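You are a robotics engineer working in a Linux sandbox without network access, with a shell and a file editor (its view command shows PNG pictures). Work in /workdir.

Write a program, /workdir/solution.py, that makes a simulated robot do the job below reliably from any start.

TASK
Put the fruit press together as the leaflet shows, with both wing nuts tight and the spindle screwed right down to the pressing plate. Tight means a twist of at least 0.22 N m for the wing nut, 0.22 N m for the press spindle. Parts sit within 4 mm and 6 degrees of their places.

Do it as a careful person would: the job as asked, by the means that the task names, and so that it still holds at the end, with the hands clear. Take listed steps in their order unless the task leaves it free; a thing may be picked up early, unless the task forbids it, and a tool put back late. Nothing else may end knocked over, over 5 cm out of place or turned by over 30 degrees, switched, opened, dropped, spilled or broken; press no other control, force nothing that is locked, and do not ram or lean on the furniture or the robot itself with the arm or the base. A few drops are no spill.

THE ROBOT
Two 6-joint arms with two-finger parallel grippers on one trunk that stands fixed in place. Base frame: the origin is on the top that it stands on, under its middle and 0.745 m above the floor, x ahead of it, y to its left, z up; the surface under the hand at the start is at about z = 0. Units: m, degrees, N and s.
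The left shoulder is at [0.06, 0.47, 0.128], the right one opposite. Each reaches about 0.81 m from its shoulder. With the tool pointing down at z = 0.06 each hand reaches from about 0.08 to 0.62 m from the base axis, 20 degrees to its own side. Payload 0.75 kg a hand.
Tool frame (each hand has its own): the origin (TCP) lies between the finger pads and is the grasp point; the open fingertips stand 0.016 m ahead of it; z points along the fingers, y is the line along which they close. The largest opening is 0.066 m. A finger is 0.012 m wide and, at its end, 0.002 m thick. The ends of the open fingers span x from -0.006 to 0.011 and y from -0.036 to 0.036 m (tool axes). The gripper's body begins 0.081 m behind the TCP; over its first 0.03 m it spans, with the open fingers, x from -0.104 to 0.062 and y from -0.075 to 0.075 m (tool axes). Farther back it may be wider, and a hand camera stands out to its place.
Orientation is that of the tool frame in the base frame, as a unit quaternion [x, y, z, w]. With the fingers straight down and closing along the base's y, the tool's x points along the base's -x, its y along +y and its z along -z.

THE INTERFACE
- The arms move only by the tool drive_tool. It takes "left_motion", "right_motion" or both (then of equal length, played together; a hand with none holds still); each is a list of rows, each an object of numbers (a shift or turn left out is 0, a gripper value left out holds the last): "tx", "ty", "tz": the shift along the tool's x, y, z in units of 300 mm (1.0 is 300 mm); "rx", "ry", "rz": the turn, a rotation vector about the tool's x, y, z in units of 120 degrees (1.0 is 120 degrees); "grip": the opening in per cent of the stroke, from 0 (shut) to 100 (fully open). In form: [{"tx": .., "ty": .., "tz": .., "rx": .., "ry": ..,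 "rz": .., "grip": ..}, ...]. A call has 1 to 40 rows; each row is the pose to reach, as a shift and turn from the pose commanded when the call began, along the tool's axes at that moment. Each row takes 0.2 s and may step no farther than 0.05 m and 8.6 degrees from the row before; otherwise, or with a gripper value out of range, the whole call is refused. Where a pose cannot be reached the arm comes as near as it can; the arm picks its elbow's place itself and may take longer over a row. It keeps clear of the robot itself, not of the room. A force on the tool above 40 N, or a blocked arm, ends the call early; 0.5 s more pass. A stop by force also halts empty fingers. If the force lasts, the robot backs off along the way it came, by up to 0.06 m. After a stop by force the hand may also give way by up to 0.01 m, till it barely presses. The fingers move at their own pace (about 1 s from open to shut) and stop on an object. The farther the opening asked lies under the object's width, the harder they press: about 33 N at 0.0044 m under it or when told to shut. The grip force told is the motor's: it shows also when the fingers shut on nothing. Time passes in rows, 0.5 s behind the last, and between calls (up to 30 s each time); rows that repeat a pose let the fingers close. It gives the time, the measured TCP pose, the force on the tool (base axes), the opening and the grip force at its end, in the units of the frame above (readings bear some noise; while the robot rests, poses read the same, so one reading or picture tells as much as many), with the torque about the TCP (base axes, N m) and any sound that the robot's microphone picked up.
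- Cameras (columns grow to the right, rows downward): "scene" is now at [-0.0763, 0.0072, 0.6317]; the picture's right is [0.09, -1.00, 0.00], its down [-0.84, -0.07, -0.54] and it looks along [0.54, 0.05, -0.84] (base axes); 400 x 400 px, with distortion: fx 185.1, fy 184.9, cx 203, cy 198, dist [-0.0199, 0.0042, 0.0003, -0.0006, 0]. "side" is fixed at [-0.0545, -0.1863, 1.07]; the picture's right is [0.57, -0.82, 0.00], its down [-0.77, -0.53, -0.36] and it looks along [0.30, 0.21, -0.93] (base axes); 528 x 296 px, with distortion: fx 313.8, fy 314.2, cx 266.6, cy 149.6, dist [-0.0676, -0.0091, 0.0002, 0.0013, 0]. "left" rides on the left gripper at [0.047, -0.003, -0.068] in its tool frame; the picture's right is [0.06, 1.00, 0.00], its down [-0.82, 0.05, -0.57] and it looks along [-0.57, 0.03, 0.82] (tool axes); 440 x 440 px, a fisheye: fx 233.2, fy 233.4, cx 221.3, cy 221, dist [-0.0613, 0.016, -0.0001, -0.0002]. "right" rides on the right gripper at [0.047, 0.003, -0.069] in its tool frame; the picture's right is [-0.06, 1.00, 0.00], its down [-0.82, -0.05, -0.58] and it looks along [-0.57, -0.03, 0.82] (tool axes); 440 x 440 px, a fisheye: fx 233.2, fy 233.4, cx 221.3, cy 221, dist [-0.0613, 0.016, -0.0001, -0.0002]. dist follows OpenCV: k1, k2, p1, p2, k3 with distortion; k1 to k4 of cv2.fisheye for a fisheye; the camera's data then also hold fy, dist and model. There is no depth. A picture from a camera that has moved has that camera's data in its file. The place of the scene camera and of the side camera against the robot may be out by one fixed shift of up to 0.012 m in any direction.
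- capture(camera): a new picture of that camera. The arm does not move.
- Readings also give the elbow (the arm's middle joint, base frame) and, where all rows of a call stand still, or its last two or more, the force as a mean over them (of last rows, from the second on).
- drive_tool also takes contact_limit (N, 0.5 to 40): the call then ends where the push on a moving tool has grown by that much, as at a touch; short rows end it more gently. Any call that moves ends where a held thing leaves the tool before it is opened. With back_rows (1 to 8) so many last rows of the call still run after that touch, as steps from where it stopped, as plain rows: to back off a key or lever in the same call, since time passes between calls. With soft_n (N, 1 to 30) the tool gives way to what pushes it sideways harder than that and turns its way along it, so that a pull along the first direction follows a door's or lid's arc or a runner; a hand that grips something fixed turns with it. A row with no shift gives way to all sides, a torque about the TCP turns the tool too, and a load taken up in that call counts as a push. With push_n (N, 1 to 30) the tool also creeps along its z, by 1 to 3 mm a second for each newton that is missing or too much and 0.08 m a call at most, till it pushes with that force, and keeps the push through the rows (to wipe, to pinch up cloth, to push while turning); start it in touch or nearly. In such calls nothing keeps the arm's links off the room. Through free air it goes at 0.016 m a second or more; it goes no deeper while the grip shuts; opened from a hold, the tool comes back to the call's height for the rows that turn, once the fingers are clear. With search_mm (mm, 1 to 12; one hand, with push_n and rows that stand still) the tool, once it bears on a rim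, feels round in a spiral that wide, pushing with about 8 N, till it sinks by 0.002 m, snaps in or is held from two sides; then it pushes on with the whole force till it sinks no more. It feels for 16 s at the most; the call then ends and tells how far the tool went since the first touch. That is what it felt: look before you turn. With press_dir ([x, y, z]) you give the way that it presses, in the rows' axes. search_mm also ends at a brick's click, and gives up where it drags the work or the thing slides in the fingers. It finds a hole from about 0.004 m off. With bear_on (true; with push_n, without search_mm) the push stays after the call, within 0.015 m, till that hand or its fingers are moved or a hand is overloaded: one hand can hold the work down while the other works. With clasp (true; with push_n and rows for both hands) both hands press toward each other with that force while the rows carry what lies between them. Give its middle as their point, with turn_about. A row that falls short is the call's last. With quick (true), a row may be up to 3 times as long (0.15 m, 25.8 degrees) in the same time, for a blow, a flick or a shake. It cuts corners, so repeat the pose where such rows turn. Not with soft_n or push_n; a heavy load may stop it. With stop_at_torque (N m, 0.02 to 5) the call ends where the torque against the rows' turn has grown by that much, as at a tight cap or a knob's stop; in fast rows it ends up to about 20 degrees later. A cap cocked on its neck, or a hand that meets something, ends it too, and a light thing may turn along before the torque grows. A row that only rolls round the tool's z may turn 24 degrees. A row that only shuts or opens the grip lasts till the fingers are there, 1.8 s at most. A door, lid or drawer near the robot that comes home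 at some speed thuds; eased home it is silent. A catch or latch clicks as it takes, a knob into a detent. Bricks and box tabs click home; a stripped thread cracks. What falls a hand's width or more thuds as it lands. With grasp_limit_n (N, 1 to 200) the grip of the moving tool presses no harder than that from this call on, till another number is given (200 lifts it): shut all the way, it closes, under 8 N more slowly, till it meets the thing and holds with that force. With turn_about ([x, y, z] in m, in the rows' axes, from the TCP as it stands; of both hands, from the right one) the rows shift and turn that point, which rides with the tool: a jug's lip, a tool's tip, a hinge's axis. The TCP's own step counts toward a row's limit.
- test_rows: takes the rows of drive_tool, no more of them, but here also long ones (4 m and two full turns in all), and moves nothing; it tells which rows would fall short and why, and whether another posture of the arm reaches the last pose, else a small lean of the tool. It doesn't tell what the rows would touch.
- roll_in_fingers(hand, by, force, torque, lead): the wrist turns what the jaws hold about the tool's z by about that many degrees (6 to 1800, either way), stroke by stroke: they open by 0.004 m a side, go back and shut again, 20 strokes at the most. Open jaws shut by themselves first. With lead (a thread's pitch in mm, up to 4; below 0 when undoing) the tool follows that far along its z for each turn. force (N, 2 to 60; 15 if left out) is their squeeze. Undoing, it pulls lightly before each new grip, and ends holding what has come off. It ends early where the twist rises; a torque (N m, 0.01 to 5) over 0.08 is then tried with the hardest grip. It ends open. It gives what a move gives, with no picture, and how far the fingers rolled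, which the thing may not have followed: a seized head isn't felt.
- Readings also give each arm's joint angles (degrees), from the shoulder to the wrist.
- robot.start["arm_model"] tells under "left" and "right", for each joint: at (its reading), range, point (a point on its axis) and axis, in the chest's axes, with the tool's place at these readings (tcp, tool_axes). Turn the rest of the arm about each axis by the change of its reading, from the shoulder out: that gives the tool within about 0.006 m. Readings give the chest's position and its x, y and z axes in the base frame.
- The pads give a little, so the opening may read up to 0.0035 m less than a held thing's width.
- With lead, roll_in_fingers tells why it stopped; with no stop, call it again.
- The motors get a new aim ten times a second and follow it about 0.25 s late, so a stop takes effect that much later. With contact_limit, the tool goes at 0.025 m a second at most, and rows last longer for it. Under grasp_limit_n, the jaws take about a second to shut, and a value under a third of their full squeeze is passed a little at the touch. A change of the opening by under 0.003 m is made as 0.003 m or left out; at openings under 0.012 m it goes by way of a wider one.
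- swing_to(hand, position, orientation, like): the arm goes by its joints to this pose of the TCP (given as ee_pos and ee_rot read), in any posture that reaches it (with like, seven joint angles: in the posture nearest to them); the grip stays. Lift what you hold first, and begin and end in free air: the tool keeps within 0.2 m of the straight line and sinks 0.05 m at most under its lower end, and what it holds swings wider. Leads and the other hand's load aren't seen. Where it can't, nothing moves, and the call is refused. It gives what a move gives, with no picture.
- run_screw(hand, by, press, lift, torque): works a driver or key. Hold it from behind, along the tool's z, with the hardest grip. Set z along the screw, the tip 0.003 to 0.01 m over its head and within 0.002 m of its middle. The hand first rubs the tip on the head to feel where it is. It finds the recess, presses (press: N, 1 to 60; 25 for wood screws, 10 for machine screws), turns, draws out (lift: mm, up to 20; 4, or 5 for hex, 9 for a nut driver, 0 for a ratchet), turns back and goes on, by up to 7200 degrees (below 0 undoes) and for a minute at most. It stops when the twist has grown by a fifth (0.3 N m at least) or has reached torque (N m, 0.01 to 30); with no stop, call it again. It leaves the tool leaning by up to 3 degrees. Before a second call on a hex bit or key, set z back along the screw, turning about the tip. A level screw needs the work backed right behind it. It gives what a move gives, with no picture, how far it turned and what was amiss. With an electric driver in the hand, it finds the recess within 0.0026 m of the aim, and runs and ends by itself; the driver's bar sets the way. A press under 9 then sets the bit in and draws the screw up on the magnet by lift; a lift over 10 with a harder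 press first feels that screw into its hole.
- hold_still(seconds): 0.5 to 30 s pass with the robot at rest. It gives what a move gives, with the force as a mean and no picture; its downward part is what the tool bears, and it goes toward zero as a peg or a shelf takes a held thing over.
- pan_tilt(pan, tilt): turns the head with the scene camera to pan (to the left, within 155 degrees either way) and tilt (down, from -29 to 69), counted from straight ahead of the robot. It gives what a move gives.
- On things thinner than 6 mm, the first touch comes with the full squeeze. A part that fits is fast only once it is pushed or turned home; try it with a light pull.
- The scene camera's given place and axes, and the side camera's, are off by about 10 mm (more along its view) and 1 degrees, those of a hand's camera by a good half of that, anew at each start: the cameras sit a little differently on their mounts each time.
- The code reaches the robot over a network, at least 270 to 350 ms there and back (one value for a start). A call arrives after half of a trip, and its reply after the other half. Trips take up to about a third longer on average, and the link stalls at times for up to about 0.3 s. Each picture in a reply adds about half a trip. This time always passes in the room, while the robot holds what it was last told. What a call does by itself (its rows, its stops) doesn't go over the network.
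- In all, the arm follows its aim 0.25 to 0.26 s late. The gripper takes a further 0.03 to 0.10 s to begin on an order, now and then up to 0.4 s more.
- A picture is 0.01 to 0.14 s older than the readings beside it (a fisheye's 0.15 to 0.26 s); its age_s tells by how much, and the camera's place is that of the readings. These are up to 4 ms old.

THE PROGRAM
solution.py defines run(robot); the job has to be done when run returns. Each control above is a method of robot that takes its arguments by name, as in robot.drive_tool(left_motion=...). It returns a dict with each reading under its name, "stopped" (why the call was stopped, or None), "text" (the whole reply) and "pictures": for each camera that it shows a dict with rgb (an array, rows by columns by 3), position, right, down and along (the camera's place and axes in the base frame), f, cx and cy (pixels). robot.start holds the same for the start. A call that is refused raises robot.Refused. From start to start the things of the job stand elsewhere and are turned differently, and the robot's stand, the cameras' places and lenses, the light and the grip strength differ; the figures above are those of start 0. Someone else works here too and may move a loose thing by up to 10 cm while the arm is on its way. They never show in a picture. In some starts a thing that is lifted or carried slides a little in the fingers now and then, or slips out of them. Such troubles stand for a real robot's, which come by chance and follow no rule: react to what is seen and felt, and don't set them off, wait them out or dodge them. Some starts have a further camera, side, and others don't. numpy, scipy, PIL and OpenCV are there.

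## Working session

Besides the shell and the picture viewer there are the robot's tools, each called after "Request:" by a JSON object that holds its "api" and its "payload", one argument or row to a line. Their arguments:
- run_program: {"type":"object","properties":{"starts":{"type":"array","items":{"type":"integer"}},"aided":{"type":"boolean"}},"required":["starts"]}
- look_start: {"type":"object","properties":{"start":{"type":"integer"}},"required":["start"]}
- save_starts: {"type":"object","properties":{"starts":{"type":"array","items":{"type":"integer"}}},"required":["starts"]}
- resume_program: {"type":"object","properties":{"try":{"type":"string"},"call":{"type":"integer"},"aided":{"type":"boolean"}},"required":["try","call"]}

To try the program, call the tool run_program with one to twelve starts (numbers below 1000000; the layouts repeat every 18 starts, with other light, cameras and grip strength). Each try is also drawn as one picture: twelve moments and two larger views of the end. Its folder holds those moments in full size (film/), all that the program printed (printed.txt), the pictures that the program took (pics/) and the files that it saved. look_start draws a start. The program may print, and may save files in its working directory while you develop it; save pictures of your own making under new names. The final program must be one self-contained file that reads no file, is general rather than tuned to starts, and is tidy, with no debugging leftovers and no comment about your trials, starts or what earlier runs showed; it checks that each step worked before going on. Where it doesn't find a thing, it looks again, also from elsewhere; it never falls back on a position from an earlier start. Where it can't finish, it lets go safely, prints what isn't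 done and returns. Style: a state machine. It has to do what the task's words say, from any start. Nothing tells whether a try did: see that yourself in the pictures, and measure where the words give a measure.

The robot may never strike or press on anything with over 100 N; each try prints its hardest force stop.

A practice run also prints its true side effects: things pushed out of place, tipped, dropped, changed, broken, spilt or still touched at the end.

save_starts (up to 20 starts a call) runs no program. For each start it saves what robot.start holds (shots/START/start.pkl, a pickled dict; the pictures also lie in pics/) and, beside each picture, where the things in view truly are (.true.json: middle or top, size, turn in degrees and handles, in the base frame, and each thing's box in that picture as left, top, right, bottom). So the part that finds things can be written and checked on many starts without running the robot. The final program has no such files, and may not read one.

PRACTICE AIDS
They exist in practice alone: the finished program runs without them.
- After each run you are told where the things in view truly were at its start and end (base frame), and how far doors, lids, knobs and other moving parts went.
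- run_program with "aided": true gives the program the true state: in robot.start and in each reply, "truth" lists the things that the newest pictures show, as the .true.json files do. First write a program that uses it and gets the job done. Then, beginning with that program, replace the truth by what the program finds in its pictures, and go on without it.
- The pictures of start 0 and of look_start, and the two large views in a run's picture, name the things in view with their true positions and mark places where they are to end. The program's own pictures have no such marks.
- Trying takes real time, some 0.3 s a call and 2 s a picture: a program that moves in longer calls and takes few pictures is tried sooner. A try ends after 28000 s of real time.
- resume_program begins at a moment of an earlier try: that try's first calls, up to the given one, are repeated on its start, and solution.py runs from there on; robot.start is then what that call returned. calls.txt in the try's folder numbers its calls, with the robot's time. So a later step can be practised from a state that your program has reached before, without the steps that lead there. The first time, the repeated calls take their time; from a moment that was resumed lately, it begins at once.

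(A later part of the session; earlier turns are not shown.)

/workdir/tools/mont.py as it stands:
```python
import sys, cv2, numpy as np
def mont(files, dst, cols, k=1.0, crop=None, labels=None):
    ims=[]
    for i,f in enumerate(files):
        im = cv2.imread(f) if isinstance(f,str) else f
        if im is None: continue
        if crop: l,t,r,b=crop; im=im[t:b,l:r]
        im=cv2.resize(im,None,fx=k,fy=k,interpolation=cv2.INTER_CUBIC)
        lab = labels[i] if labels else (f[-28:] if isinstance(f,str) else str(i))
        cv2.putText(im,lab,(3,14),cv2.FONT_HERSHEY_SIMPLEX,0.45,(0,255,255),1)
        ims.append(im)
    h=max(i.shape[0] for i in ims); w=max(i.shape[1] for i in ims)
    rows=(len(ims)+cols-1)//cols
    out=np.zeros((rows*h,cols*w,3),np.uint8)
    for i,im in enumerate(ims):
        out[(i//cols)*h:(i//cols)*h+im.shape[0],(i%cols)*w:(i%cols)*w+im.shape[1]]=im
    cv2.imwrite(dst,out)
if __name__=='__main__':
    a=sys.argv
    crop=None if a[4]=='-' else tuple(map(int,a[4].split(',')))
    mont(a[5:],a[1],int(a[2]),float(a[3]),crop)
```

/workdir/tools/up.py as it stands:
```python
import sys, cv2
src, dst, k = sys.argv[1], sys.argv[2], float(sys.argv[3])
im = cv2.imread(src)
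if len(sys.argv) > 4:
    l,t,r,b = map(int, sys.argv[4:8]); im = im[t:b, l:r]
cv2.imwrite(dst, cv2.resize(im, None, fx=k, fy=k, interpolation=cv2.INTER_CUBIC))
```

```bash
cd /workdir; ls -R runs/003_start0; cat runs/003_start0/calls.txt; head -c 5000 runs/003_start0/printed.txt; ps aux | head -20
```

```text
runs/003_start0:
calls.txt
film
film.png
pics
printed.txt
solution.py

runs/003_start0/film:
00_0s.png
01_0s.png
02_0s.png
03_5s.png
04_5s.png
05_5s.png
06_5s.png
07_5s.png
08_5s.png
09_7s.png
10_7s.png
11_7s.png

runs/003_start0/pics:
000_left.json
000_left.png
000_right.json
000_right.png
000_scene.json
000_scene.png
000_side.json
000_side.png
002_left.json
002_left.png
007_right.json
007_right.png
010_right.json
010_right.png
012_right.json
012_right.png
1 0.9 s drive_tool
2 1.2 s capture
3 2.7 s hold_still
4 3.0 s test_rows
5 4.5 s pan_tilt
6 5.2 s capture
7 6.1 s capture
8 7.0 s capture
['Refused', 'start']
0.49861955642700195 clock: 0.9
left_ee_pos: [0.3083, 0.2845, 0.308]
left_ee_rot: [0.0, 1.0, 0.008, -0.006]
left_wrist_force: [-2.2, 2.8, -3.2]
left_ft_torque: [-0.03, -0.04, -0.04]
left_opening: 0.0659
left_grip_force: 0.0
left_joint angles: [36.9, -6.9, 0.0, 82.4, -0.3, 105.6, 36.8]
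left_elbow: [0.0791, 0.4562, 0.433]
right_ee_pos: [0.3946, -0.4701, 0.2019]
right_ee_rot: [-0.003, 1.0, 0.0, -0.009]
right_wrist_force: [-1.0, 0.1, -0.4]
right_ft_torque: [-0.03, -0.04, 0.0]
right_opening: 0.0659
right_grip_force: 0.1
right_joint angles: [0.0, -3.7, 0.0, 99.4, 0.0, 85.5, -0.3]
right_elbow: [0.0999, -0.4698, 0.4311]
left joints allow a turn about the tool's z of: [210.0, -130.0]
chest position: [0.0, 0.0, 0.1279]
chest axes: [[1.0, 0.0, 0.0], [0.0, 1.0, 0.0], [0.0, 0.0, 1.0]]
head pan, tilt: [5.0, 57.5] ['stopped', 'text', 'clock', 'left_ee_pos', 'left_ee_rot', 'left_wrist_force', 'left_ft_torque', 'left_opening', 'left_grip_force', 'left_joint angles', 'left_elbow', 'right_ee_pos', 'right_ee_rot', 'right_wrist_force', 'right_ft_torque', 'right_opening', 'right_grip_force', 'right_joint angles', 'right_elbow', "left joints allow a turn about the tool's z of", 'chest position', 'chest axes', 'head pan, tilt', 'pictures'] []
0.6666438579559326 taken ['stopped', 'text', 'taken', 'pictures'] ['left']
0.6375172138214111 clock: 2.7
left_ee_pos: [0.308, 0.2837, 0.3092]
left_ee_rot: [0.001, 1.0, 0.006, -0.008]
left_wrist_force: [-3.0, 3.2, -2.8]
left_mean force: [-3.1, 2.63, -3.44]
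left_ft_torque: [-0.02, -0.08, 0.01]
left_opening: 0.0659
left_grip_force: 0.0
left_joint angles: [36.9, -6.7, 0.0, 82.0, 0.0, 105.8, 36.8]
left_elbow: [0.0791, 0.4562, 0.433]
right_ee_pos: [0.3946, -0.4701, 0.2019]
right_ee_rot: [-0.003, 1.0, 0.0, -0.009]
right_wrist_force: [-0.8, -0.4, -0.6]
right_mean force: [-1.17, 0.03, -0.68]
right_ft_torque: [-0.02, -0.06, -0.01]
right_opening: 0.0659
right_grip_force: 0.0
right_joint angles: [0.0, -3.7, 0.0, 99.3, 0.0, 85.5, -0.3]
right_elbow: [0.0999, -0.4698, 0.4311]
chest position: [0.0, 0.0, 0.1279]
chest axes: [[1.0, 0.0, 0.0], [0.0, 1.0, 0.0], [0.0, 0.0, 1.0]]
head pan, tilt: [5.0, 57.5] ['stopped', 'text', 'clock', 'left_ee_pos', 'left_ee_rot', 'left_wrist_force', 'left_mean force', 'left_ft_torque', 'left_opening', 'left_grip_force', 'left_joint angles', 'left_elbow', 'right_ee_pos', 'right_ee_rot', 'right_wrist_force', 'right_mean force', 'right_ft_torque', 'right_opening', 'right_grip_force', 'right_joint angles', 'right_elbow', 'chest position', 'chest axes', 'head pan, tilt', 'pictures'] []
0.22473478317260742 left hand would fall short: row 1 (row 1: joint 5 at its end (1 is at the shoulder); short by 0.721 m and 0.0 degrees; no clear posture reaches the last pose from here) ['stopped', 'text', 'left hand would fall short', 'pictures'] []
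0.6059303283691406 clock: 4.5
left_ee_pos: [0.3081, 0.2836, 0.3094]
left_ee_rot: [0.001, 1.0, 0.006, -0.008]
left_wrist_force: [-3.0, 1.9, -4.0]
left_ft_torque: [-0.03, -0.07, -0.02]
left_opening: 0.0659
left_grip_force: 0.1
left_joint angles: [36.9, -6.7, 0.0, 82.0, 0.0, 105.8, 36.8]
left_elbow: [0.079, 0.455, 0.4329]
right_ee_pos: [0.3947, -0.4701, 0.202]
right_ee_rot: [-0.003, 1.0, 0.0, -0.009]
right_wrist_force: [-0.7, -0.2, -1.0]
right_ft_torque: [-0.05, -0.07, 0.01]
right_opening: 0.0659
right_grip_force: 0.1
right_joint angles: [0.0, -3.7, 0.0, 99.3, 0.0, 85.5, -0.3]
right_elbow: [0.0999, -0.4698, 0.4311]
chest position: [0.0, 0.0, 0.1279]
chest axes: [[1.0, 0.0, 0.0], [0.0, 1.0, 0.0], [0.0, 0.0, 1.0]]
head pan, tilt: [0.0, 50.1] ['stopped', 'text', 'clock', 'left_ee_pos', 'left_ee_rot', 'left_wrist_force', 'left_ft_torque', 'left_opening', 'left_grip_force', 'left_joint angles', 'left_elbow', 'right_ee_pos', 'right_ee_rot', 'right_wrist_force', 'right_ft_torque', 'right_opening', 'right_grip_force', 'right_joint angles', 'right_elbow', 'chest position', 'chest axes', 'head pan, tilt', 'pictures'] []
refused it found no way there; nothing moved
refused it found no way there; nothing moved
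refused it found no way there; nothing moved
USER       PID %CPU %MEM    VSZ   RSS TTY      STAT START   TIME COMMAND
root         1  0.3  0.3  64520 12720 ?        S<Ll 22:54   0:01 /process_api --firecracker-init --addr 0.0.0.0:2024 --max-ws-buffer-size 32768 --block-local-connections --log-vsock-port 5002 --control-vsock-port 5001 --listen-vsock-port 2024 --tcp-readiness-only --auth-required
root         2  0.0  0.0      0     0 ?        S    22:54   0:00 [kthreadd]
root         3  0.0  0.0      0     0 ?        S    22:54   0:00 [pool_workqueue_release]
root         4  0.0  0.0      0     0 ?        I<   22:54   0:00 [kworker/R-rcu_gp]
root         5  0.0  0.0      0     0 ?        I<   22:54   0:00 [kworker/R-sync_wq]
root         6  0.0  0.0      0     0 ?        I<   22:54   0:00 [kworker/R-kvfree_rcu_reclaim]
root         7  0.0  0.0      0     0 ?        I<   22:54   0:00 [kworker/R-slub_flushwq]
root         8  0.0  0.0      0     0 ?        I<   22:54   0:00 [kworker/R-netns]
root        10  0.0  0.0      0     0 ?        I<   22:54   0:00 [kworker/0:0H-kblockd]
root        11  0.0  0.0      0     0 ?        I    22:54   0:00 [kworker/0:1-virtio_vsock]
root        12  0.0  0.0      0     0 ?        I    22:54   0:00 [kworker/u8:0-ext4-rsv-conversion]
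root        13  0.0  0.0      0     0 ?        I<   22:54   0:00 [kworker/R-mm_percpu_wq]
root        14  0.0  0.0      0     0 ?        S    22:54   0:00 [ksoftirqd/0]
root        15  0.0  0.0      0     0 ?        I    22:54   0:00 [rcu_preempt]
root        16  0.0  0.0      0     0 ?        S    22:54   0:00 [rcu_exp_par_gp_kthread_worker/0]
root        17  0.0  0.0      0     0 ?        S    22:54   0:00 [rcu_exp_gp_kthread_worker]
root        18  0.0  0.0      0     0 ?        S    22:54   0:00 [migration/0]
root        19  0.0  0.0      0     0 ?        I<   22:54   0:00 [kworker/R-vmap_drain]
root        20  0.0  0.0      0     0 ?        I<   22:54   0:00 [kworker/R-vmap_drain_helpers]
```

View /workdir/runs/003_start0/film.png

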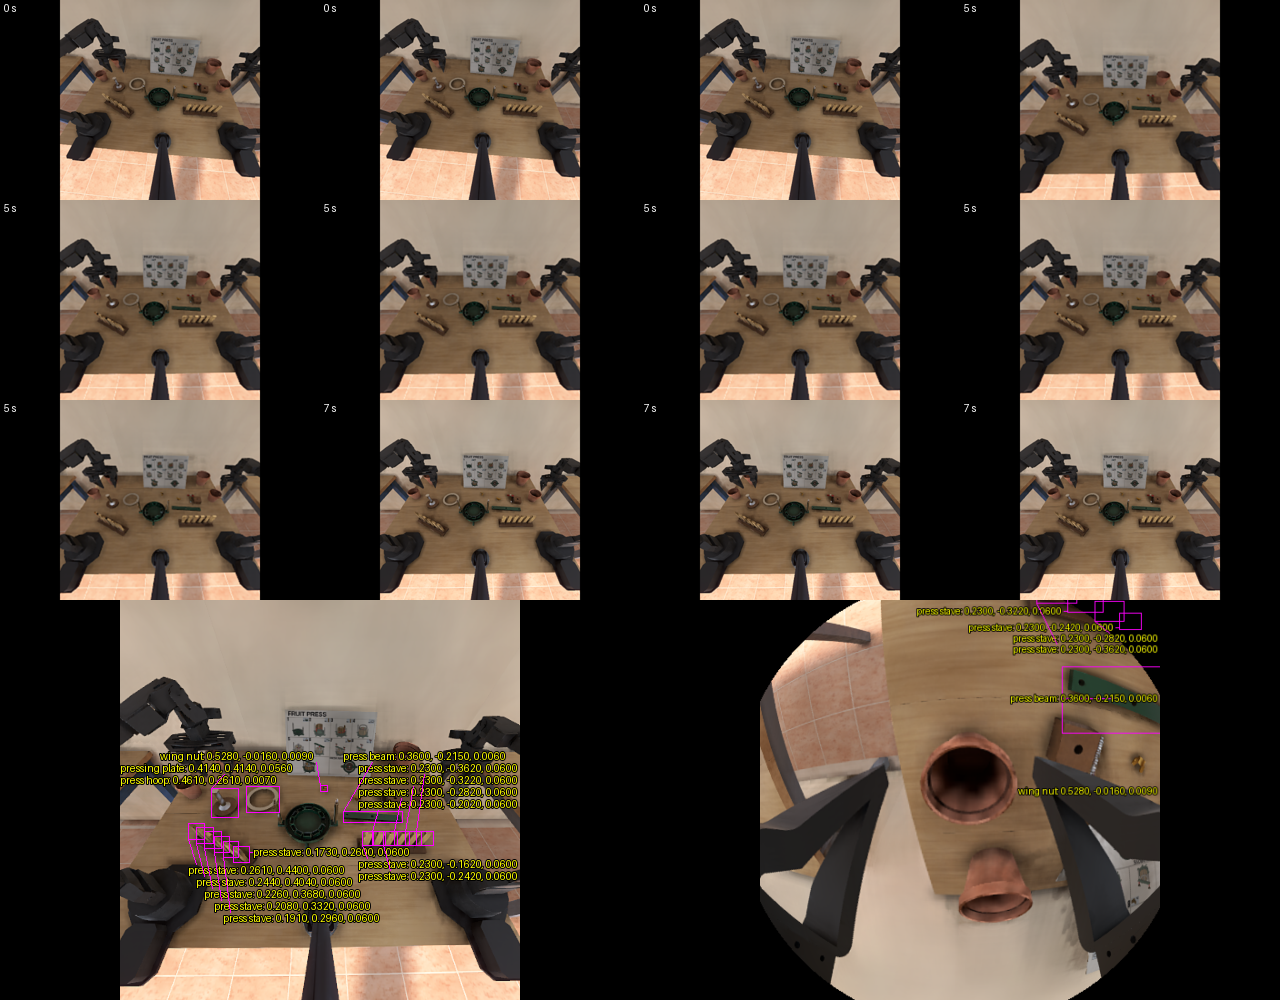

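```bash
cd /workdir; mkdir -p dev
cat > dev/lib0.py <<'E'
import time, os, sys, pickle
import numpy as np, cv2
from scipy.spatial.transform import Rotation as Rot

def unit(v):
    v = np.asarray(v, float); return v / np.linalg.norm(v)
def rot(axis, deg):
    return Rot.from_rotvec(unit(axis) * np.radians(deg)).as_matrix()
X, Y, Z = np.eye(3)
def pose(R=np.eye(3), p=(0, 0, 0)):
    T = np.eye(4); T[:3, :3] = R; T[:3, 3] = p; return T
def inv(T):
    return pose(T[:3, :3].T, -T[:3, :3].T @ T[:3, 3])
def apply(T, P):
    return np.asarray(P) @ T[:3, :3].T + T[:3, 3]
def rotvec(R):
    return Rot.from_matrix(R).as_rotvec()
def gap(A, B):
    return np.linalg.norm(A[:3, 3] - B[:3, 3]), np.degrees(np.linalg.norm(rotvec(A[:3, :3].T @ B[:3, :3])))
def blend(A, B, s):
    return pose(A[:3, :3] @ Rot.from_rotvec(s * rotvec(A[:3, :3].T @ B[:3, :3])).as_matrix(), A[:3, 3] + s * (B[:3, 3] - A[:3, 3]))
def tool_frame(z, x_hint):
    z = unit(z); y = unit(np.cross(z, x_hint)); return np.c_[np.cross(y, z), y, z]
DOWN = np.diag([-1., 1., -1.])
M_TOOL = np.array([[0, 0, 1.], [0, 1, 0], [-1, 0, 0]])
L1, A1, L2, L3 = 0.30587, 11.23, 0.300, 0.1997
LIM = np.array([[-175, 175], [-104, 70], [2, 178], [-175, 175], [-105, 126], [-175, 175.]])

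class Kin:
    def __init__(s, hand):
        s.sg = -1 if hand == 'left' else 1
        s.sh = np.array([0.06, -0.47 * s.sg, 0.128])
    def fk(s, q):
        R = rot(Z, s.sg * q[0])
        e = s.sh + R @ rot(Y, q[1] + A1) @ Z * L1
        R = R @ rot(Y, q[1] + q[2] - 90)
        w = e + R @ X * L2
        R = R @ rot(X, s.sg * q[3]) @ rot(Y, q[4]) @ rot(X, s.sg * q[5])
        return pose(R @ M_TOOL, w + R @ X * L3)
    def ik(s, T, flip=False):
        w = T[:3, 3] - L3 * T[:3, 2] - s.sh
        az = np.degrees(np.arctan2(w[1], w[0])); r = np.hypot(w[0], w[1]); d = np.linalg.norm(w)
        if d >= L1 + L2: return None
        bend = np.degrees(np.arccos((d * d - L1 * L1 - L2 * L2) / (2 * L1 * L2)))
        a = np.degrees(np.arctan2(r, w[2]) - np.arccos((L1 * L1 + d * d - L2 * L2) / (2 * L1 * d)))
        q2, q3 = a - A1, bend + A1
        W = (rot(Z, az) @ rot(Y, q2 + q3 - 90)).T @ T[:3, :3] @ M_TOOL.T
        a, b, c = Rot.from_matrix(W).as_euler('XYX', degrees=True)
        if flip: a, b, c = (a + 360) % 360 - 180, -b, (c + 360) % 360 - 180
        return np.array([s.sg * az, q2, q3, s.sg * a, b, s.sg * c])
    def ok(s, q, m=3):
        return q is not None and np.all(q > LIM[:, 0] + m) and np.all(q < LIM[:, 1] - m)

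LOG = open('log.txt', 'a') if os.path.exists('printed.txt') else sys.stdout
def log(*a):
    with np.printoptions(precision=4, suppress=True, linewidth=200):
        print(*a, file=LOG, flush=True)

class Arm:
    def __init__(s, robot, hand):
        s.robot, s.hand, s.kin = robot, hand, Kin(hand)
        s.read(robot.start); s.cmd = s.T.copy(); s.shots = []
    def read(s, r):
        h = s.hand
        if h + '_ee_pos' not in r: return r
        s.r = r
        s.q = np.delete(np.array(r[h + '_joint angles'], float), 2)
        s.T = pose(Rot.from_quat(r[h + '_ee_rot']).as_matrix(), r[h + '_ee_pos'])
        s.F = np.array(r.get(h + '_mean force', r[h + '_wrist_force'])); s.M = np.array(r[h + '_ft_torque'])
        s.open = r[h + '_opening']; s.gf = r[h + '_grip_force']
        return r
    def rows(s, Ts, grip=None, **kw):
        out = []
        for T in Ts:
            D = inv(s.cmd) @ T
            v = np.r_[D[:3, 3] / 0.3, np.degrees(rotvec(D[:3, :3])) / 120]
            row = dict(zip(('tx', 'ty', 'tz', 'rx', 'ry', 'rz'), map(float, v)))
            if grip is not None: row['grip'] = float(np.clip(grip / 0.066 * 100, 0, 100))
            out.append(row)
        r = s.read(s.robot.drive_tool(**{s.hand + '_motion': out}, **kw))
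        s.cmd = s.T.copy() if r['stopped'] else Ts[-1].copy()
        if r['stopped']: log('STOP', s.hand, r['stopped'])
        return r
    def follow(s, Ts, **kw):
        while Ts:
            n = 0
            while n < min(40, len(Ts)) and gap(s.cmd, Ts[n])[1] < 170: n += 1
            r = s.rows(Ts[:n], **kw); Ts = Ts[n:]
            if r['stopped']: break
        return r
    def line(s, T, step=0.03, astep=7, hold=0, **kw):
        d, a = gap(s.cmd, T); n = int(max(d / step, a / astep)) + 1
        return s.follow([blend(s.cmd, T, (i + 1) / n) for i in range(n)] + [T] * hold, **kw)
    def joints(s, T, hold=0, **kw):
        q0, q1 = s.kin.ik(s.cmd), s.kin.ik(T)
        if not s.kin.ok(q1): log('unreachable', T[:3, 3], q1); return None
        if q0 is None: q0 = s.q
        n = 1
        while True:
            Ts = [s.cmd] + [s.kin.fk(q0 + (q1 - q0) * (i + 1) / n) for i in range(n)]
            g = np.array([gap(a, b) for a, b in zip(Ts, Ts[1:])])
            if g[:, 0].max() < 0.04 and g[:, 1].max() < 8: break
            n += 1
        return s.follow(Ts[1:] + [T] * hold, **kw)
    def shot(s, tag=''):
        r = s.robot.capture(camera=s.hand); p = r['pictures'][s.hand]
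        s.shots.append(dict(pic=p, T=s.T.copy(), q=s.q.copy(), cmd=s.cmd.copy(), tag=tag, open=s.open, truth=r.get('truth'), hand=s.hand))
        return p
    def state(s, tag=''):
        D = s.T @ inv(s.cmd)
        log(tag, s.hand, 't', s.r['clock'], 'p', s.T[:3, 3], 'off', (s.T[:3, 3] - s.cmd[:3, 3]) * 1000, 'roff', np.degrees(rotvec(D[:3, :3])).round(1), 'F', s.F, 'M', s.M, 'open', s.open, s.gf, 'q', s.q)
E
python3 - <<'E'
import sys; sys.path.insert(0,'dev')
from lib0 import *
for i in range(0,18,3):
    d=pickle.load(open(f'shots/{i}/start.pkl','rb'))
    for h in('left','right'):
        k=Kin(h); q=np.delete(np.array(d['arm_model'][h]['at']),2)
        T=pose(Rot.from_quat(d[h+'_ee_rot']).as_matrix(),d[h+'_ee_pos'])
        p=d['pictures'][h]; C=pose(np.c_[p['right'],p['down'],p['along']],p['position'])
        Tc=inv(k.fk(q))@C
        log(i,h,np.round(gap(k.fk(q),T),4),(k.ik(T)-q).round(2),Tc[:3,3],np.degrees(rotvec(Tc[:3,:3])).round(2),p['f'],p['cx'],p['cy'],p['dist'])
E
```

```text
0 left [0.0001 0.0635] [ 0.01 -0.03  0.05 -0.03 -0.08  0.  ] [ 0.0462 -0.003  -0.0671] [-28.14 -26.49  83.59] 233.2 221.3 221.0 [-0.0613  0.016  -0.0001 -0.0002]
0 right [0.0003 0.1055] [-0.05 -0.07  0.14  0.04 -0.17 -0.05] [ 0.047   0.0029 -0.0688] [-26.92 -28.6   90.25] 233.2 221.3 221.0 [-0.0613  0.016  -0.0001 -0.0002]
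3 left [0.0001 0.0444] [ 0.    0.01 -0.01 -0.01 -0.01  0.04] [ 0.0464 -0.0023 -0.0672] [-28.16 -26.36  83.69] 233.2 221.3 221.0 [-0.0613  0.016  -0.0001 -0.0002]
3 right [0.0001 0.0976] [ 0.02  0.04 -0.09 -0.06  0.1   0.07] [ 0.0472  0.0025 -0.0691] [-26.94 -28.45  90.36] 233.2 221.3 221.0 [-0.0613  0.016  -0.0001 -0.0002]
6 left [0.0002 0.0951] [ 0.02 -0.02  0.   -0.05 -0.05 -0.03] [ 0.0463 -0.0028 -0.0674] [-28.2  -26.46  83.58] 233.2 221.3 221.0 [-0.0613  0.016  -0.0001 -0.0002]
6 right [0.0002 0.0977] [ 0.01  0.01  0.01 -0.03  0.01  0.09] [ 0.0471  0.0028 -0.069 ] [-26.97 -28.55  90.25] 233.2 221.3 221.0 [-0.0613  0.016  -0.0001 -0.0002]
9 left [0.0002 0.0722] [ 0.04  0.07 -0.09 -0.05  0.07  0.02] [ 0.047  -0.0037 -0.067 ] [-28.05 -26.48  83.6 ] 233.2 221.3 221.0 [-0.0613  0.016  -0.0001 -0.0002]
9 right [0.0002 0.034 ] [ 0.02 -0.05  0.11 -0.02 -0.07 -0.01] [ 0.0471  0.0029 -0.0687] [-26.85 -28.58  90.28] 233.2 221.3 221.0 [-0.0613  0.016  -0.0001 -0.0002]
12 left [0.0002 0.0821] [ 0.01  0.08 -0.11 -0.06  0.09 -0.01] [ 0.0474 -0.0035 -0.0671] [-28.07 -26.46  83.54] 233.2 221.3 221.0 [-0.0613  0.016  -0.0001 -0.0002]
12 right [0.0003 0.1302] [ 0.    0.01 -0.01 -0.08  0.03  0.08] [ 0.0471  0.0028 -0.0689] [-26.85 -28.56  90.23] 233.2 221.3 221.0 [-0.0613  0.016  -0.0001 -0.0002]
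15 left [0.0002 0.1213] [ 0.01 -0.05  0.07  0.04 -0.13 -0.02] [ 0.046  -0.0028 -0.0668] [-28.07 -26.54  83.65] 233.2 221.3 221.0 [-0.0613  0.016  -0.0001 -0.0002]
15 right [0.0002 0.1782] [ 0.01 -0.08  0.14 -0.07 -0.07  0.16] [ 0.0471  0.0026 -0.0692] [-26.86 -28.64  90.34] 233.2 221.3 221.0 [-0.0613  0.016  -0.0001 -0.0002]
```

```bash
cd /workdir; cat >> dev/lib0.py <<'E'

class Cam:
    def __init__(s, p, T=None):
        s.p = p; s.rgb = p['rgb']
        s.T = pose(Rot.from_matrix(np.c_[p['right'], p['down'], p['along']]).as_matrix(), p['position']) if T is None else T
        s.f = np.array([p['f'], p.get('fy', p['f'])]); s.c = np.array([p['cx'], p['cy']], float)
        s.k = np.array(p['dist'], float); s.fish = p['model'] == 'fisheye'
    def proj_c(s, P):
        P = np.asarray(P, float); k = s.k
        if s.fish:
            r = np.hypot(P[..., 0], P[..., 1]) + 1e-12; t = np.arctan2(r, P[..., 2]); t2 = t * t
            d = t * (1 + t2 * (k[0] + t2 * (k[1] + t2 * (k[2] + t2 * k[3]))))
            return P[..., :2] * (d / r)[..., None] * s.f + s.c
        x, y = P[..., 0] / P[..., 2], P[..., 1] / P[..., 2]; r2 = x * x + y * y
        g = 1 + r2 * (k[0] + r2 * (k[1] + r2 * k[4]))
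        return np.stack([x * g + 2 * k[2] * x * y + k[3] * (r2 + 2 * x * x), y * g + k[2] * (r2 + 2 * y * y) + 2 * k[3] * x * y], -1) * s.f + s.c
    def proj(s, P):
        return s.proj_c(apply(inv(s.T), P))
    def ray_c(s, uv):
        m = (np.asarray(uv, float) - s.c) / s.f; k = s.k
        if s.fish:
            d = np.hypot(m[..., 0], m[..., 1]) + 1e-12; t = d.copy()
            for _ in range(10):
                t2 = t * t; t = d / (1 + t2 * (k[0] + t2 * (k[1] + t2 * (k[2] + t2 * k[3]))))
            return np.concatenate([m * (np.sin(t) / d)[..., None], np.cos(t)[..., None]], -1)
        v = np.concatenate([m, np.ones_like(m[..., :1])], -1)
        for _ in range(12):
            v[..., :2] += m - (s.proj_c(v) - s.c) / s.f
        return v / np.linalg.norm(v, axis=-1, keepdims=True)
    def ray(s, uv):
        return s.ray_c(uv) @ s.T[:3, :3].T
    def on_z(s, uv, z):
        d = s.ray(uv); o = s.T[:3, 3]
        return o + d * ((z - o[2]) / d[..., 2])[..., None]
def triangulate(obs):
    A = np.zeros((3, 3)); b = np.zeros(3)
    for c, uv in obs:
        d = c.ray(uv); P = np.eye(3) - np.outer(d, d); A += P; b += P @ c.T[:3, 3]
    return np.linalg.solve(A, b)
def sample(img, uv):
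    uv = np.asarray(uv, np.float32); sh = uv.shape[:-1]; u = uv.reshape(-1, sh[-1], 2)
    return cv2.remap(img, u[..., 0], u[..., 1], cv2.INTER_LINEAR).reshape(sh + img.shape[2:])
E
python3 - <<'E'
import sys; sys.path.insert(0,'dev')
from lib0 import *
d=pickle.load(open('shots/0/start.pkl','rb'))
sc,sd,lf=[Cam(d['pictures'][k]) for k in('scene','side','left')]
A=lambda x,y:(60+x/4.5-.39,50+y/4.5-.39)
B=lambda x,y:(130+x/4-.375,y/4-.375)
C=lambda x,y:(x/2.5-.3,y/2.5-.3)
log('rodL top',triangulate([(sc,A(482,545)),(sd,B(444,429)),(lf,C(240,352))]))
log('rodR top',triangulate([(sc,A(764,556)),(sd,B(659,567))]))
log('centre',triangulate([(sc,A(622,645)),(sd,B(549,556)),(lf,C(216,305))]))
log('leaf TL',triangulate([(sc,A(548,108)),(sd,B(742,2))]))
log('leaf TR',triangulate([(sc,A(995,142)),(sd,B(1170,240))]))
log('leaf BL',triangulate([(sc,A(541,430)),(sd,B(622,280))]))
log('leaf BR',triangulate([(sc,A(926,463)),(sd,B(976,509))]))
log('block hole',triangulate([(sc,A(1032,568)),(sd,B(979,680))]))
log('nut1',triangulate([(sc,A(706,499)),(sd,B(724,441))]))
log('nut2',triangulate([(sc,A(852,556)),(sd,B(828,572))]))
log('spindle',triangulate([(sc,A(968,532)),(sd,B(957,604))]),triangulate([(sc,A(968,585)),(sd,B(916,658))]))
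log('pot',triangulate([(sc,A(1208,524)),(sd,B(1156,728))]))
# rough base of all
for i in range(18):
    d=pickle.load(open(f'shots/{i}/start.pkl','rb')); c=Cam(d['pictures']['scene'])
    im=cv2.GaussianBlur(c.rgb.astype(np.float32),(0,0),1)
    m=((im[...,1]>im[...,0]*1.15)&(im[...,1]>im[...,2]*.95)).astype(np.uint8)
    m=cv2.morphologyEx(m,cv2.MORPH_CLOSE,np.ones((5,5),np.uint8))
    dt=cv2.distanceTransform(m,cv2.DIST_L2,5); v,u=np.unravel_index(dt.argmax(),dt.shape)
    p=c.on_z(np.array([u,v]),0.03)
    log(i,p.round(3),dt.max().round(1),'dL',np.hypot(p[0]-.06,p[1]-.47).round(3),'dR',np.hypot(p[0]-.06,p[1]+.47).round(3))
E
```

```text
rodL top [0.3102 0.1645 0.167 ]
rodR top [ 0.2943 -0.0444  0.1955]
centre [0.3144 0.066  0.032 ]
leaf TL [0.7381 0.1646 0.2752]
leaf TR [ 0.7359 -0.2376  0.2638]
leaf BL [0.5991 0.1774 0.0229]
leaf BR [ 0.5779 -0.2275  0.0265]
block hole [ 0.4241 -0.3029  0.0493]
nut1 [ 0.4931 -0.0033  0.0433]
nut2 [ 0.4439 -0.1456  0.0287]
spindle [ 0.4823 -0.257   0.0308] [ 0.4187 -0.2508  0.0277]
pot [ 0.4484 -0.4388  0.0959]
0 [0.33  0.086 0.03 ] 13.6 dL 0.469 dR 0.618
1 [0.343 0.046 0.03 ] 12.0 dL 0.509 dR 0.588
2 [ 0.273 -0.096  0.03 ] 23.2 dL 0.605 dR 0.43
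3 [0.333 0.08  0.03 ] 12.0 dL 0.476 dR 0.614
4 [ 0.338 -0.032  0.03 ] 15.0 dL 0.574 dR 0.518
5 [ 0.357 -0.031  0.03 ] 10.6 dL 0.582 dR 0.531
6 [ 0.341 -0.05   0.03 ] 16.8 dL 0.591 dR 0.505
7 [0.311 0.096 0.03 ] 11.0 dL 0.451 dR 0.619
8 [ 0.346 -0.034  0.03 ] 14.2 dL 0.58 dR 0.521
9 [ 0.36 -0.04  0.03] 10.2 dL 0.592 dR 0.524
10 [ 0.342 -0.046  0.03 ] 14.2 dL 0.588 dR 0.509
11 [ 0.324 -0.037  0.03 ] 19.4 dL 0.572 dR 0.507
12 [ 0.312 -0.046  0.03 ] 15.4 dL 0.575 dR 0.493
13 [0.308 0.058 0.03 ] 20.0 dL 0.481 dR 0.583
14 [0.326 0.06  0.03 ] 13.4 dL 0.488 dR 0.593
15 [ 0.301 -0.005  0.03 ] 18.2 dL 0.533 dR 0.524
16 [0.278 0.06  0.03 ] 15.8 dL 0.465 dR 0.573
17 [ 0.343 -0.034  0.03 ] 10.6 dL 0.578 dR 0.52
```

```bash
cd /workdir; cat > dev/e1.py <<'E'
def aim(arm, p, pitch=0, yaw=0, lean=0):
    """TCP at p; pitch>0 tilts fingers away from shoulder; yaw relative to the reach direction"""
    p = np.array(p, float); d = p - arm.kin.sh; az = np.degrees(np.arctan2(d[1], d[0]))
    return pose(rot(Z, az) @ rot(Y, -pitch) @ rot(X, lean) @ rot(Z, yaw) @ DOWN, p)
def run(robot):
    L, R = Arm(robot, 'left'), Arm(robot, 'right')
    def go(a, T, tag):
        r = a.joints(T, hold=3)
        if r is not None:
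            a.state(tag); a.shot(tag)
    go(L, aim(L, (0.42, 0.2, 0.28), 20), 'a')
    for p in [(0.60, 0.1, 0.20), (0.6, 0.0, 0.20), (0.58, 0.1, 0.12), (0.58, 0.0, 0.12)]:
        go(L, pose(rot(Z, -25) @ rot(Y, -35) @ DOWN, p), 'leaf')
    go(L, aim(L, (0.45, 0.1, 0.26), 30), 'b')
    for p, pi, yaw in [((0.33, 0.06, 0.22), 0, 0), ((0.32, 0.065, 0.22), 0, 57), ((0.32, 0.065, 0.13), 0, 57), ((0.33, 0.065, 0.08), 0, 57), ((0.32, 0.065, 0.2), 0, 57), ((0.31, 0.17, 0.22), 0, 0), ((0.31, 0.17, 0.22), 0, 100), ((0.31, 0.17, 0.22), 0, -70), ((0.33, 0.22, 0.2), 20, 0), ((0.33, 0.22, 0.11), 20, 0)]:
        go(L, aim(L, p, pi, yaw), 'base')
    for p, pi, yaw in [((0.46, 0.26, 0.18), 0, 0), ((0.46, 0.26, 0.07), 0, 0), ((0.41, 0.26, 0.05), 30, 0), ((0.41, 0.30, 0.2), 0, 0), ((0.41, 0.41, 0.17), 0, 0), ((0.41, 0.33, 0.15), 0, 90), ((0.3, 0.33, 0.17), 0, 0), ((0.21, 0.33, 0.15), 0, 0), ((0.35, 0.4, 0.25), 0, 0)]:
        go(L, aim(L, p, pi, yaw), 'left')
    go(R, aim(R, (0.4, -0.35, 0.22)), 'r')
    for p in [(0.6, -0.17, 0.20), (0.6, -0.07, 0.20), (0.58, -0.07, 0.13), (0.58, -0.17, 0.13), (0.52, -0.17, 0.2)]:
        go(R, pose(rot(Z, 20) @ rot(Y, -35) @ DOWN, p), 'leaf')
    for p, pi, yaw in [((0.45, -0.15, 0.1), 0, 0), ((0.44, -0.15, 0.04), 0, 0), ((0.44, -0.15, 0.04), 0, 90), ((0.44, -0.15, 0.04), 0, -60), ((0.44, -0.15, 0.1), 0, 0),
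                       ((0.46, -0.25, 0.1), 0, 0), ((0.46, -0.25, 0.07), 0, 0), ((0.46, -0.25, 0.07), 0, -100), ((0.46, -0.25, 0.07), 0, 100), ((0.42, -0.3, 0.09), 0, 0), ((0.37, -0.22, 0.08), 0, -40), ((0.37, -0.22, 0.2), 0, -40), ((0.25, -0.24, 0.15), 0, -50), ((0.33, -0.08, 0.23), 0, 0), ((0.33, 0.04, 0.22), 25, 0), ((0.35, -0.3, 0.25), 0, 0)]:
        go(R, aim(R, p, pi, yaw), 'right')
    pickle.dump(L.shots + R.shots, open('shots.pkl', 'wb'))
E
cat dev/lib0.py dev/e1.py > solution.py
```

```text
(no output)
```

Request:
{"api": "run_program", "payload": {
  "starts": [0],
  "aided": true
}}

```text
start 0: the program ran to its end; ended at 148 s after 89 calls; force stops 0; side effects: none; picture: runs/004_start0/film.png
truly, at the start (base frame, m): press stave middle [0.261, 0.44, 0.06], turned -116.0 degrees; press stave middle [0.244, 0.404, 0.06], turned -116.0 degrees; press stave middle [0.226, 0.368, 0.06], turned -116.0 degrees; press stave middle [0.208, 0.332, 0.06], turned -116.0 degrees; press stave middle [0.191, 0.296, 0.06], turned -116.0 degrees; press stave middle [0.173, 0.26, 0.06], turned -116.0 degrees; press stave middle [0.23, -0.162, 0.06], turned -90.0 degrees; press stave middle [0.23, -0.202, 0.06], turned -90.0 degrees; press stave middle [0.23, -0.242, 0.06], turned -90.0 degrees; press stave middle [0.23, -0.282, 0.06], turned -90.0 degrees; press stave middle [0.23, -0.322, 0.06], turned -90.0 degrees; press stave middle [0.23, -0.362, 0.06], turned -90.0 degrees; press hoop middle [0.461, 0.261, 0.007], turned -92.0 degrees; pressing plate middle [0.414, 0.414, 0.056], turned -102.0 degrees; press beam middle [0.36, -0.215, 0.006], turned -95.0 degrees; wing nut middle [0.528, -0.016, 0.009], turned -164.0 degrees
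truly, at the end (base frame, m): press stave middle [0.261, 0.44, 0.06], turned -116.0 degrees; press stave middle [0.244, 0.404, 0.06], turned -116.0 degrees; press stave middle [0.226, 0.368, 0.06], turned -116.0 degrees; press stave middle [0.208, 0.332, 0.06], turned -116.0 degrees; press stave middle [0.191, 0.296, 0.06], turned -116.0 degrees; press stave middle [0.173, 0.26, 0.06], turned -116.0 degrees; press stave middle [0.23, -0.162, 0.06], turned -90.0 degrees; press stave middle [0.23, -0.202, 0.06], turned -90.0 degrees; press stave middle [0.23, -0.242, 0.06], turned -90.0 degrees; press stave middle [0.23, -0.282, 0.06], turned -90.0 degrees; press stave middle [0.23, -0.322, 0.06], turned -90.0 degrees; press stave middle [0.23, -0.362, 0.06], turned -90.0 degrees; press hoop middle [0.461, 0.261, 0.007], turned -92.0 degrees; pressing plate middle [0.414, 0.414, 0.056], turned -102.0 degrees; press beam middle [0.36, -0.215, 0.006], turned -95.0 degrees; wing nut middle [0.528, -0.016, 0.009], turned -164.0 degrees
```

```bash
cd /workdir; cut -c1-175 runs/004_start0/log.txt | awk '{$1=$1};1'; cat > tools/sh.py <<'E'
import sys; sys.path.insert(0,'/workdir/dev'); sys.path.insert(0,'/workdir/tools')
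import pickle, cv2, numpy as np
from mont import mont
def load(run):
    import glob
    return pickle.load(open(glob.glob(f'/workdir/runs/{run:03d}_*/shots.pkl')[0],'rb'))
if __name__=='__main__':
    a=sys.argv; S=load(int(a[1])); idx=[int(i) for i in a[6].split(',')] if len(a)>6 else range(len(S))
    crop=None if a[5]=='-' else tuple(map(int,a[5].split(',')))
    mont([S[i]['pic']['rgb'][...,::-1].copy() for i in idx],a[2],int(a[3]),float(a[4]),crop,[f"{i} {S[i]['tag']}" for i in idx])
E
python3 tools/sh.py 4 v/a.png 9 0.5 -
```

```text
a left t 2.5 p [0.4177 0.2027 0.2783] off [-2.3 2.7 -1.7] roff [0.4 0.5 0.3] F [-4.08 3.06 -2.92] M [0.07 0.07 0.1 ] open 0.0659 0.0 q [36.9 4.7 76.7 -0.2 79.3 0.4]
leaf left t 5.7 p [0.5967 0.098 0.1973] off [-3.3 -2. -2.7] roff [ 0.7 1. -0.7] F [-8.32 6.22 -3.25] M [-0.03 -0.01 -0.08] open 0.0659 0.0 q [36.6 43.2 35.8 -6.7 67.7 11.
unreachable [0.6 0. 0.2] None
leaf left t 8.2 p [0.5819 0.1026 0.1044] off [ 1.9 2.6 -15.6] roff [0.9 1.5 0.5] F [ 8.04 -5.43 -0.2 ] M [0.02 0.08 0.03] open 0.0659 0.0 q [37.4 39.1 60.9 -9.8 47.9 17.3]
unreachable [0.58 0. 0.12] None
b left t 11.2 p [0.4552 0.0999 0.2515] off [ 5.2 -0.1 -8.5] roff [0.6 0.5 0.6] F [ 5.09 -4.63 1.98] M [-0.03 -0.08 0.04] open 0.0659 0.0 q [43.2 17.1 67.4 -0.3 66.3 0.3]
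base left t 14.2 p [0.3323 0.0594 0.2199] off [ 2.3 -0.6 -0.1] roff [ 0.4 -0.2 0.3] F [-4.4 7.11 -3.75] M [-0.04 -0.06 0.01] open 0.0659 0.0 q [ 56.6 29.5 49.1 -0.4 101
base left t 17.7 p [0.3251 0.0639 0.2118] off [ 5.1 -1.1 -8.2] roff [1. 0.2 0.1] F [ 5.55 -7.4 2.69] M [ 0.02 -0.02 -0.07] open 0.0659 0.1 q [57. 27.6 53.7 -0.4 99.6 56.7]
base left t 20.3 p [0.3235 0.0666 0.1214] off [ 3.5 1.6 -8.6] roff [ 1. 0.2 -0. ] F [ 4.38 -6.26 -0.01] M [ 0.07 0.05 -0.02] open 0.0659 0.0 q [57. 26.9 72.2 -0.3 81.8 56
base left t 22.7 p [0.3295 0.0625 0.084 ] off [-0.5 -2.5 4. ] roff [-0.1 -0.6 -0.6] F [ 0.07 -0.73 1.49] M [ 0.09 0.01 -0.07] open 0.0659 0.0 q [56.7 28.9 76.1 -0.4 74.6 56
base left t 25.4 p [0.3235 0.0669 0.1876] off [ 3.5 1.9 -12.4] roff [1.7 0.7 0.4] F [ 0.36 0.01 -2.25] M [-0.07 -0.09 0.03] open 0.0659 0.0 q [56.9 26.8 59.7 -0.3 95.4 57
base left t 28.8 p [0.3105 0.167 0.2159] off [ 0.5 -3. -4.1] roff [0.7 0.2 0.1] F [ 3.37 -5.17 1.81] M [0.05 0.08 0.06] open 0.0659 0.3 q [50.6 6.9 83.6 -0.3 90.1 0.5]
base left t 33.3 p [0.3102 0.168 0.2163] off [ 0.2 -2. -3.7] roff [ 0.5 0.2 -0.3] F [ 3.17 -4.03 1.56] M [ 0.08 0.06 -0.08] open 0.0659 0.0 q [50.4 6.7 83.9 -0.2 90. 99
base left t 39.7 p [0.3102 0.1694 0.2167] off [ 0.2 -0.6 -3.3] roff [0.8 0.2 0.2] F [ 0.27 -1.28 -0.48] M [-0.01 -0.1 0.06] open 0.0659 0.1 q [ 50.4 6.6 83.9 -0.4 90.3
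base left t 43.7 p [0.3295 0.2178 0.1982] off [-0.5 -2.2 -1.8] roff [ 0.4 0.1 -0.4] F [ 3.25 -3.18 1.48] M [ 0.06 0.09 -0.07] open 0.0659 0.0 q [ 43.3 -10.2 109.2 -0.3 61
base left t 46.2 p [0.3301 0.2185 0.1156] off [ 0.1 -1.5 5.6] roff [-0.1 -0.5 -0.3] F [ 0.41 -0.35 1.81] M [ 0.07 0.1 -0.05] open 0.0659 0.0 q [ 43.1 -5.8 121.5 -0.4 43
left left t 49.1 p [0.4576 0.2604 0.1788] off [-2.4 0.4 -1.2] roff [ 0.2 0.2 -0.1] F [-5.29 2.47 -1.73] M [-0.01 -0.07 0.01] open 0.0659 0.2 q [27.8 18.3 74.7 0. 87.3 0
left left t 51.6 p [0.4632 0.2576 0.0753] off [ 3.2 -2.4 5.3] roff [-0.2 -0.3 0. ] F [ 0.58 -0.28 1.66] M [0.06 0.08 0. ] open 0.0659 0.0 q [27.8 23.3 87.2 0. 69.2 0. ]
left left t 54.4 p [0.4128 0.2612 0.0478] off [ 2.8 1.2 -2.2] roff [0.1 0.9 0.3] F [ 3.57 -2.18 -1.7 ] M [0.06 0.11 0.03] open 0.0659 0.0 q [ 30.4 5.5 126. 1.4 19.4 -1
left left t 57.6 p [0.4078 0.2978 0.2008] off [-2.2 -2.2 0.8] roff [-0. 0.4 -0.7] F [-4.48 2.26 -1.43] M [-0.11 -0.09 -0.04] open 0.0659 0.1 q [26.2 5.9 87.9 0.2 86.6 -0
left left t 60.1 p [0.4105 0.4097 0.1658] off [ 0.5 -0.3 -4.2] roff [-0.4 0.7 0.1] F [ 4.91 -1.12 1. ] M [-0.03 0.08 0.04] open 0.0659 0.1 q [ 9.5 0.9 100.9 0.5 78
left left t 64.0 p [0.4079 0.3333 0.1491] off [-2.1 3.3 -0.9] roff [-0.1 0.6 -0.1] F [-4.13 2.18 -1.19] M [-0.02 0.02 -0.08] open 0.0659 0.0 q [21.3 4.8 99.3 0.4 76.4 89
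left left t 68.6 p [0.3026 0.3304 0.1696] off [ 2.6 0.4 -0.4] roff [-0.1 0.1 0.9] F [ 3.49 -1.78 1.09] M [-0.06 -0.03 0.06] open 0.0659 0.1 q [ 29.8 -13.7 116. 0.1 77
left left t 71.1 p [0.2116 0.331 0.1524] off [1.6 1. 2.4] roff [ 0.2 -0.1 0.5] F [ 2.29 -1.37 1.35] M [0.03 0.06 0.02] open 0.0659 0.0 q [ 42.7 -27.5 130.9 -0.2 76.7 0
left left t 74.1 p [0.3485 0.3992 0.2487] off [-1.5 -0.8 -1.3] roff [-0.2 0. -0.2] F [-3.22 0.19 -2.47] M [ 0.02 -0.09 0.07] open 0.0659 0.0 q [ 13.7 -11.7 98.9 0.2 92
r right t 76.9 p [ 0.3994 -0.3524 0.2204] off [-0.6 -2.4 0.4] roff [-0.4 0.4 0. ] F [-4.48 -2.1 -2.89] M [ 0.07 -0.04 0.07] open 0.0659 0.0 q [19.3 0.3 91.1 -0.3 89.1 -
leaf right t 80.4 p [ 0.602 -0.1737 0.196 ] off [ 2. -3.7 -4. ] roff [-1.1 0.8 0.1] F [-7.38 -4.98 -2.14] M [0.02 0.08 0.08] open 0.0659 0.1 q [30.7 31.7 56.3 -7.6 58.9 1
unreachable [ 0.6 -0.07 0.2 ] None
leaf right t 83.2 p [ 0.5821 -0.0747 0.1247] off [ 2.1 -4.7 -5.3] roff [-1.3 0.7 -0.1] F [-7.67 -7. -1.45] M [-0.06 0.06 0.08] open 0.0659 0.1 q [ 40.9 43.9 48.6 -14.9
leaf right t 85.7 p [ 0.5816 -0.1678 0.1181] off [ 1.6 2.2 -11.9] roff [-1.3 1.3 -0.3] F [ 7.12 4.85 -0.14] M [-0.06 0.05 -0.06] open 0.0659 0.2 q [ 32.6 30.6 73. -1
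leaf right t 88.2 p [ 0.524 -0.1707 0.1897] off [ 4. -0.7 -10.3] roff [-1.2 0.8 -0.2] F [6.12 3.85 0.46] M [ 0.03 -0.02 0.11] open 0.0659 0.1 q [ 36.4 17.7 79.9 -12.8
right right t 91.3 p [ 0.4512 -0.1558 0.0982] off [ 1.2 -5.8 -1.8] roff [-0.9 -0.1 -0.6] F [-5.91 -5.32 -1.3 ] M [-0.01 -0.08 -0.08] open 0.0659 0.1 q [39.1 31.9 68.4 -0.8 80
right right t 93.7 p [ 0.4446 -0.1549 0.0423] off [ 4.6 -4.9 2.3] roff [-0.4 -0.6 -0.6] F [1.14 0.55 1.59] M [-0.13 0. 0.04] open 0.0659 0.0 q [39.6 33.5 76.7 -0.8 69.7
right right t 98.0 p [ 0.4425 -0.155 0.0385] off [ 2.5 -5. -1.5] roff [-0.9 0. -0.9] F [-4.58 -4.42 -0.04] M [ 0.08 -0.01 -0.08] open 0.0659 0.1 q [ 39.7 33.9 76.7 -0.
right right t 103.7 p [ 0.4422 -0.1547 0.0385] off [ 2.2 -4.7 -1.5] roff [-1. 0.2 -0.1] F [-3.89 -4.01 0.26] M [ 0.07 -0.03 0.07] open 0.0659 0.0 q [39.8 34. 76.6 -0.7 7
right right t 107.3 p [ 0.4408 -0.1558 0.0858] off [ 0.8 -5.8 -14.2] roff [-2. 1.4 -0.7] F [-0.31 -0.08 -2.84] M [ 0.05 -0.08 -0.03] open 0.0659 0.1 q [39.8 31.9 70.7 -0.
right right t 109.8 p [ 0.4616 -0.2516 0.0952] off [ 1.6 -1.6 -4.8] roff [-0.9 0.4 0. ] F [ 6.04 3.79 -0.04] M [-0.02 -0.03 -0.06] open 0.0659 0.1 q [28.8 23.2 83.5 -0.6 7
right right t 112.0 p [ 0.4627 -0.2513 0.0758] off [ 2.7 -1.3 5.8] roff [-0.2 -0.6 0.2] F [0.95 0.64 1.86] M [-0.04 0.08 0. ] open 0.0659 0.0 q [28.8 23.7 86.5 -0.6 69.4
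right right t 116.5 p [ 0.4625 -0.2517 0.0709] off [ 2.5 -1.7 0.9] roff [-0.5 -0.3 0.2] F [0.79 0.57 1.25] M [-0.03 0.04 0.09] open 0.0659 0.1 q [ 28.8 24.2 86.6 -0.6
right right t 124.5 p [ 0.4613 -0.252 0.0695] off [ 1.3 -2. -0.5] roff [-0.7 0.2 -0.4] F [-3.35 -1.65 0.07] M [ 0. -0.06 -0.06] open 0.0659 0.1 q [ 28.8 24.4 86.6 -0
right right t 129.1 p [ 0.4215 -0.2984 0.0861] off [ 1.5 1.6 -3.9] roff [-0.5 0.3 0.8] F [ 4.87 2.69 -0.52] M [ 0.04 -0.04 0.02] open 0.0659 0.1 q [ 25.6 13.4 100.2 -0
right right t 131.9 p [ 0.3736 -0.2223 0.0818] off [ 3.6 -2.3 1.8] roff [-0.5 -0.5 0.2] F [1.07 0.52 1.58] M [-0.03 0.08 0.06] open 0.0659 0.0 q [ 38.7 13.2 101.4 -0.7
right right t 134.6 p [ 0.372 -0.2229 0.1913] off [ 2. -2.9 -8.7] roff [-1.6 0.7 0.1] F [ 0.12 -0.46 -2.81] M [ 0.06 -0.07 0.04] open 0.0659 0.0 q [38.8 8.7 86. -0.7 8
right right t 137.4 p [ 0.2553 -0.2414 0.1469] off [ 5.3 -1.4 -3.1] roff [-0.9 -0.2 -0.2] F [2.95 2.51 0.54] M [-0.12 0.03 0.08] open 0.0659 0.0 q [ 50. -8.3 115.1 -0.7
right right t 140.7 p [ 0.3319 -0.0818 0.2269] off [ 1.9 -1.8 -3.1] roff [-1.2 -0.1 -0.7] F [-4.34 -6.52 -3.41] M [ 0.03 0.03 -0.06] open 0.0659 0.2 q [ 55.3 25.2 54.7 -0
right right t 143.4 p [0.3334 0.0378 0.2147] off [ 3.4 -2.2 -5.3] roff [-1.3 -0.1 -0.5] F [-2.54 -4.95 -1.85] M [ 0.09 0. -0.04] open 0.0659 0.0 q [62. 29.1 53.9 -0.8 73.1
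right right t 147.3 p [ 0.3505 -0.2967 0.2471] off [ 0.5 3.3 -2.9] roff [-0.8 -0.1 0.4] F [4.42 2.92 2.18] M [-0.02 0.01 0.01] open 0.0659 0.0 q [31.2 -3.7 90.8 -0.7 93.3
```

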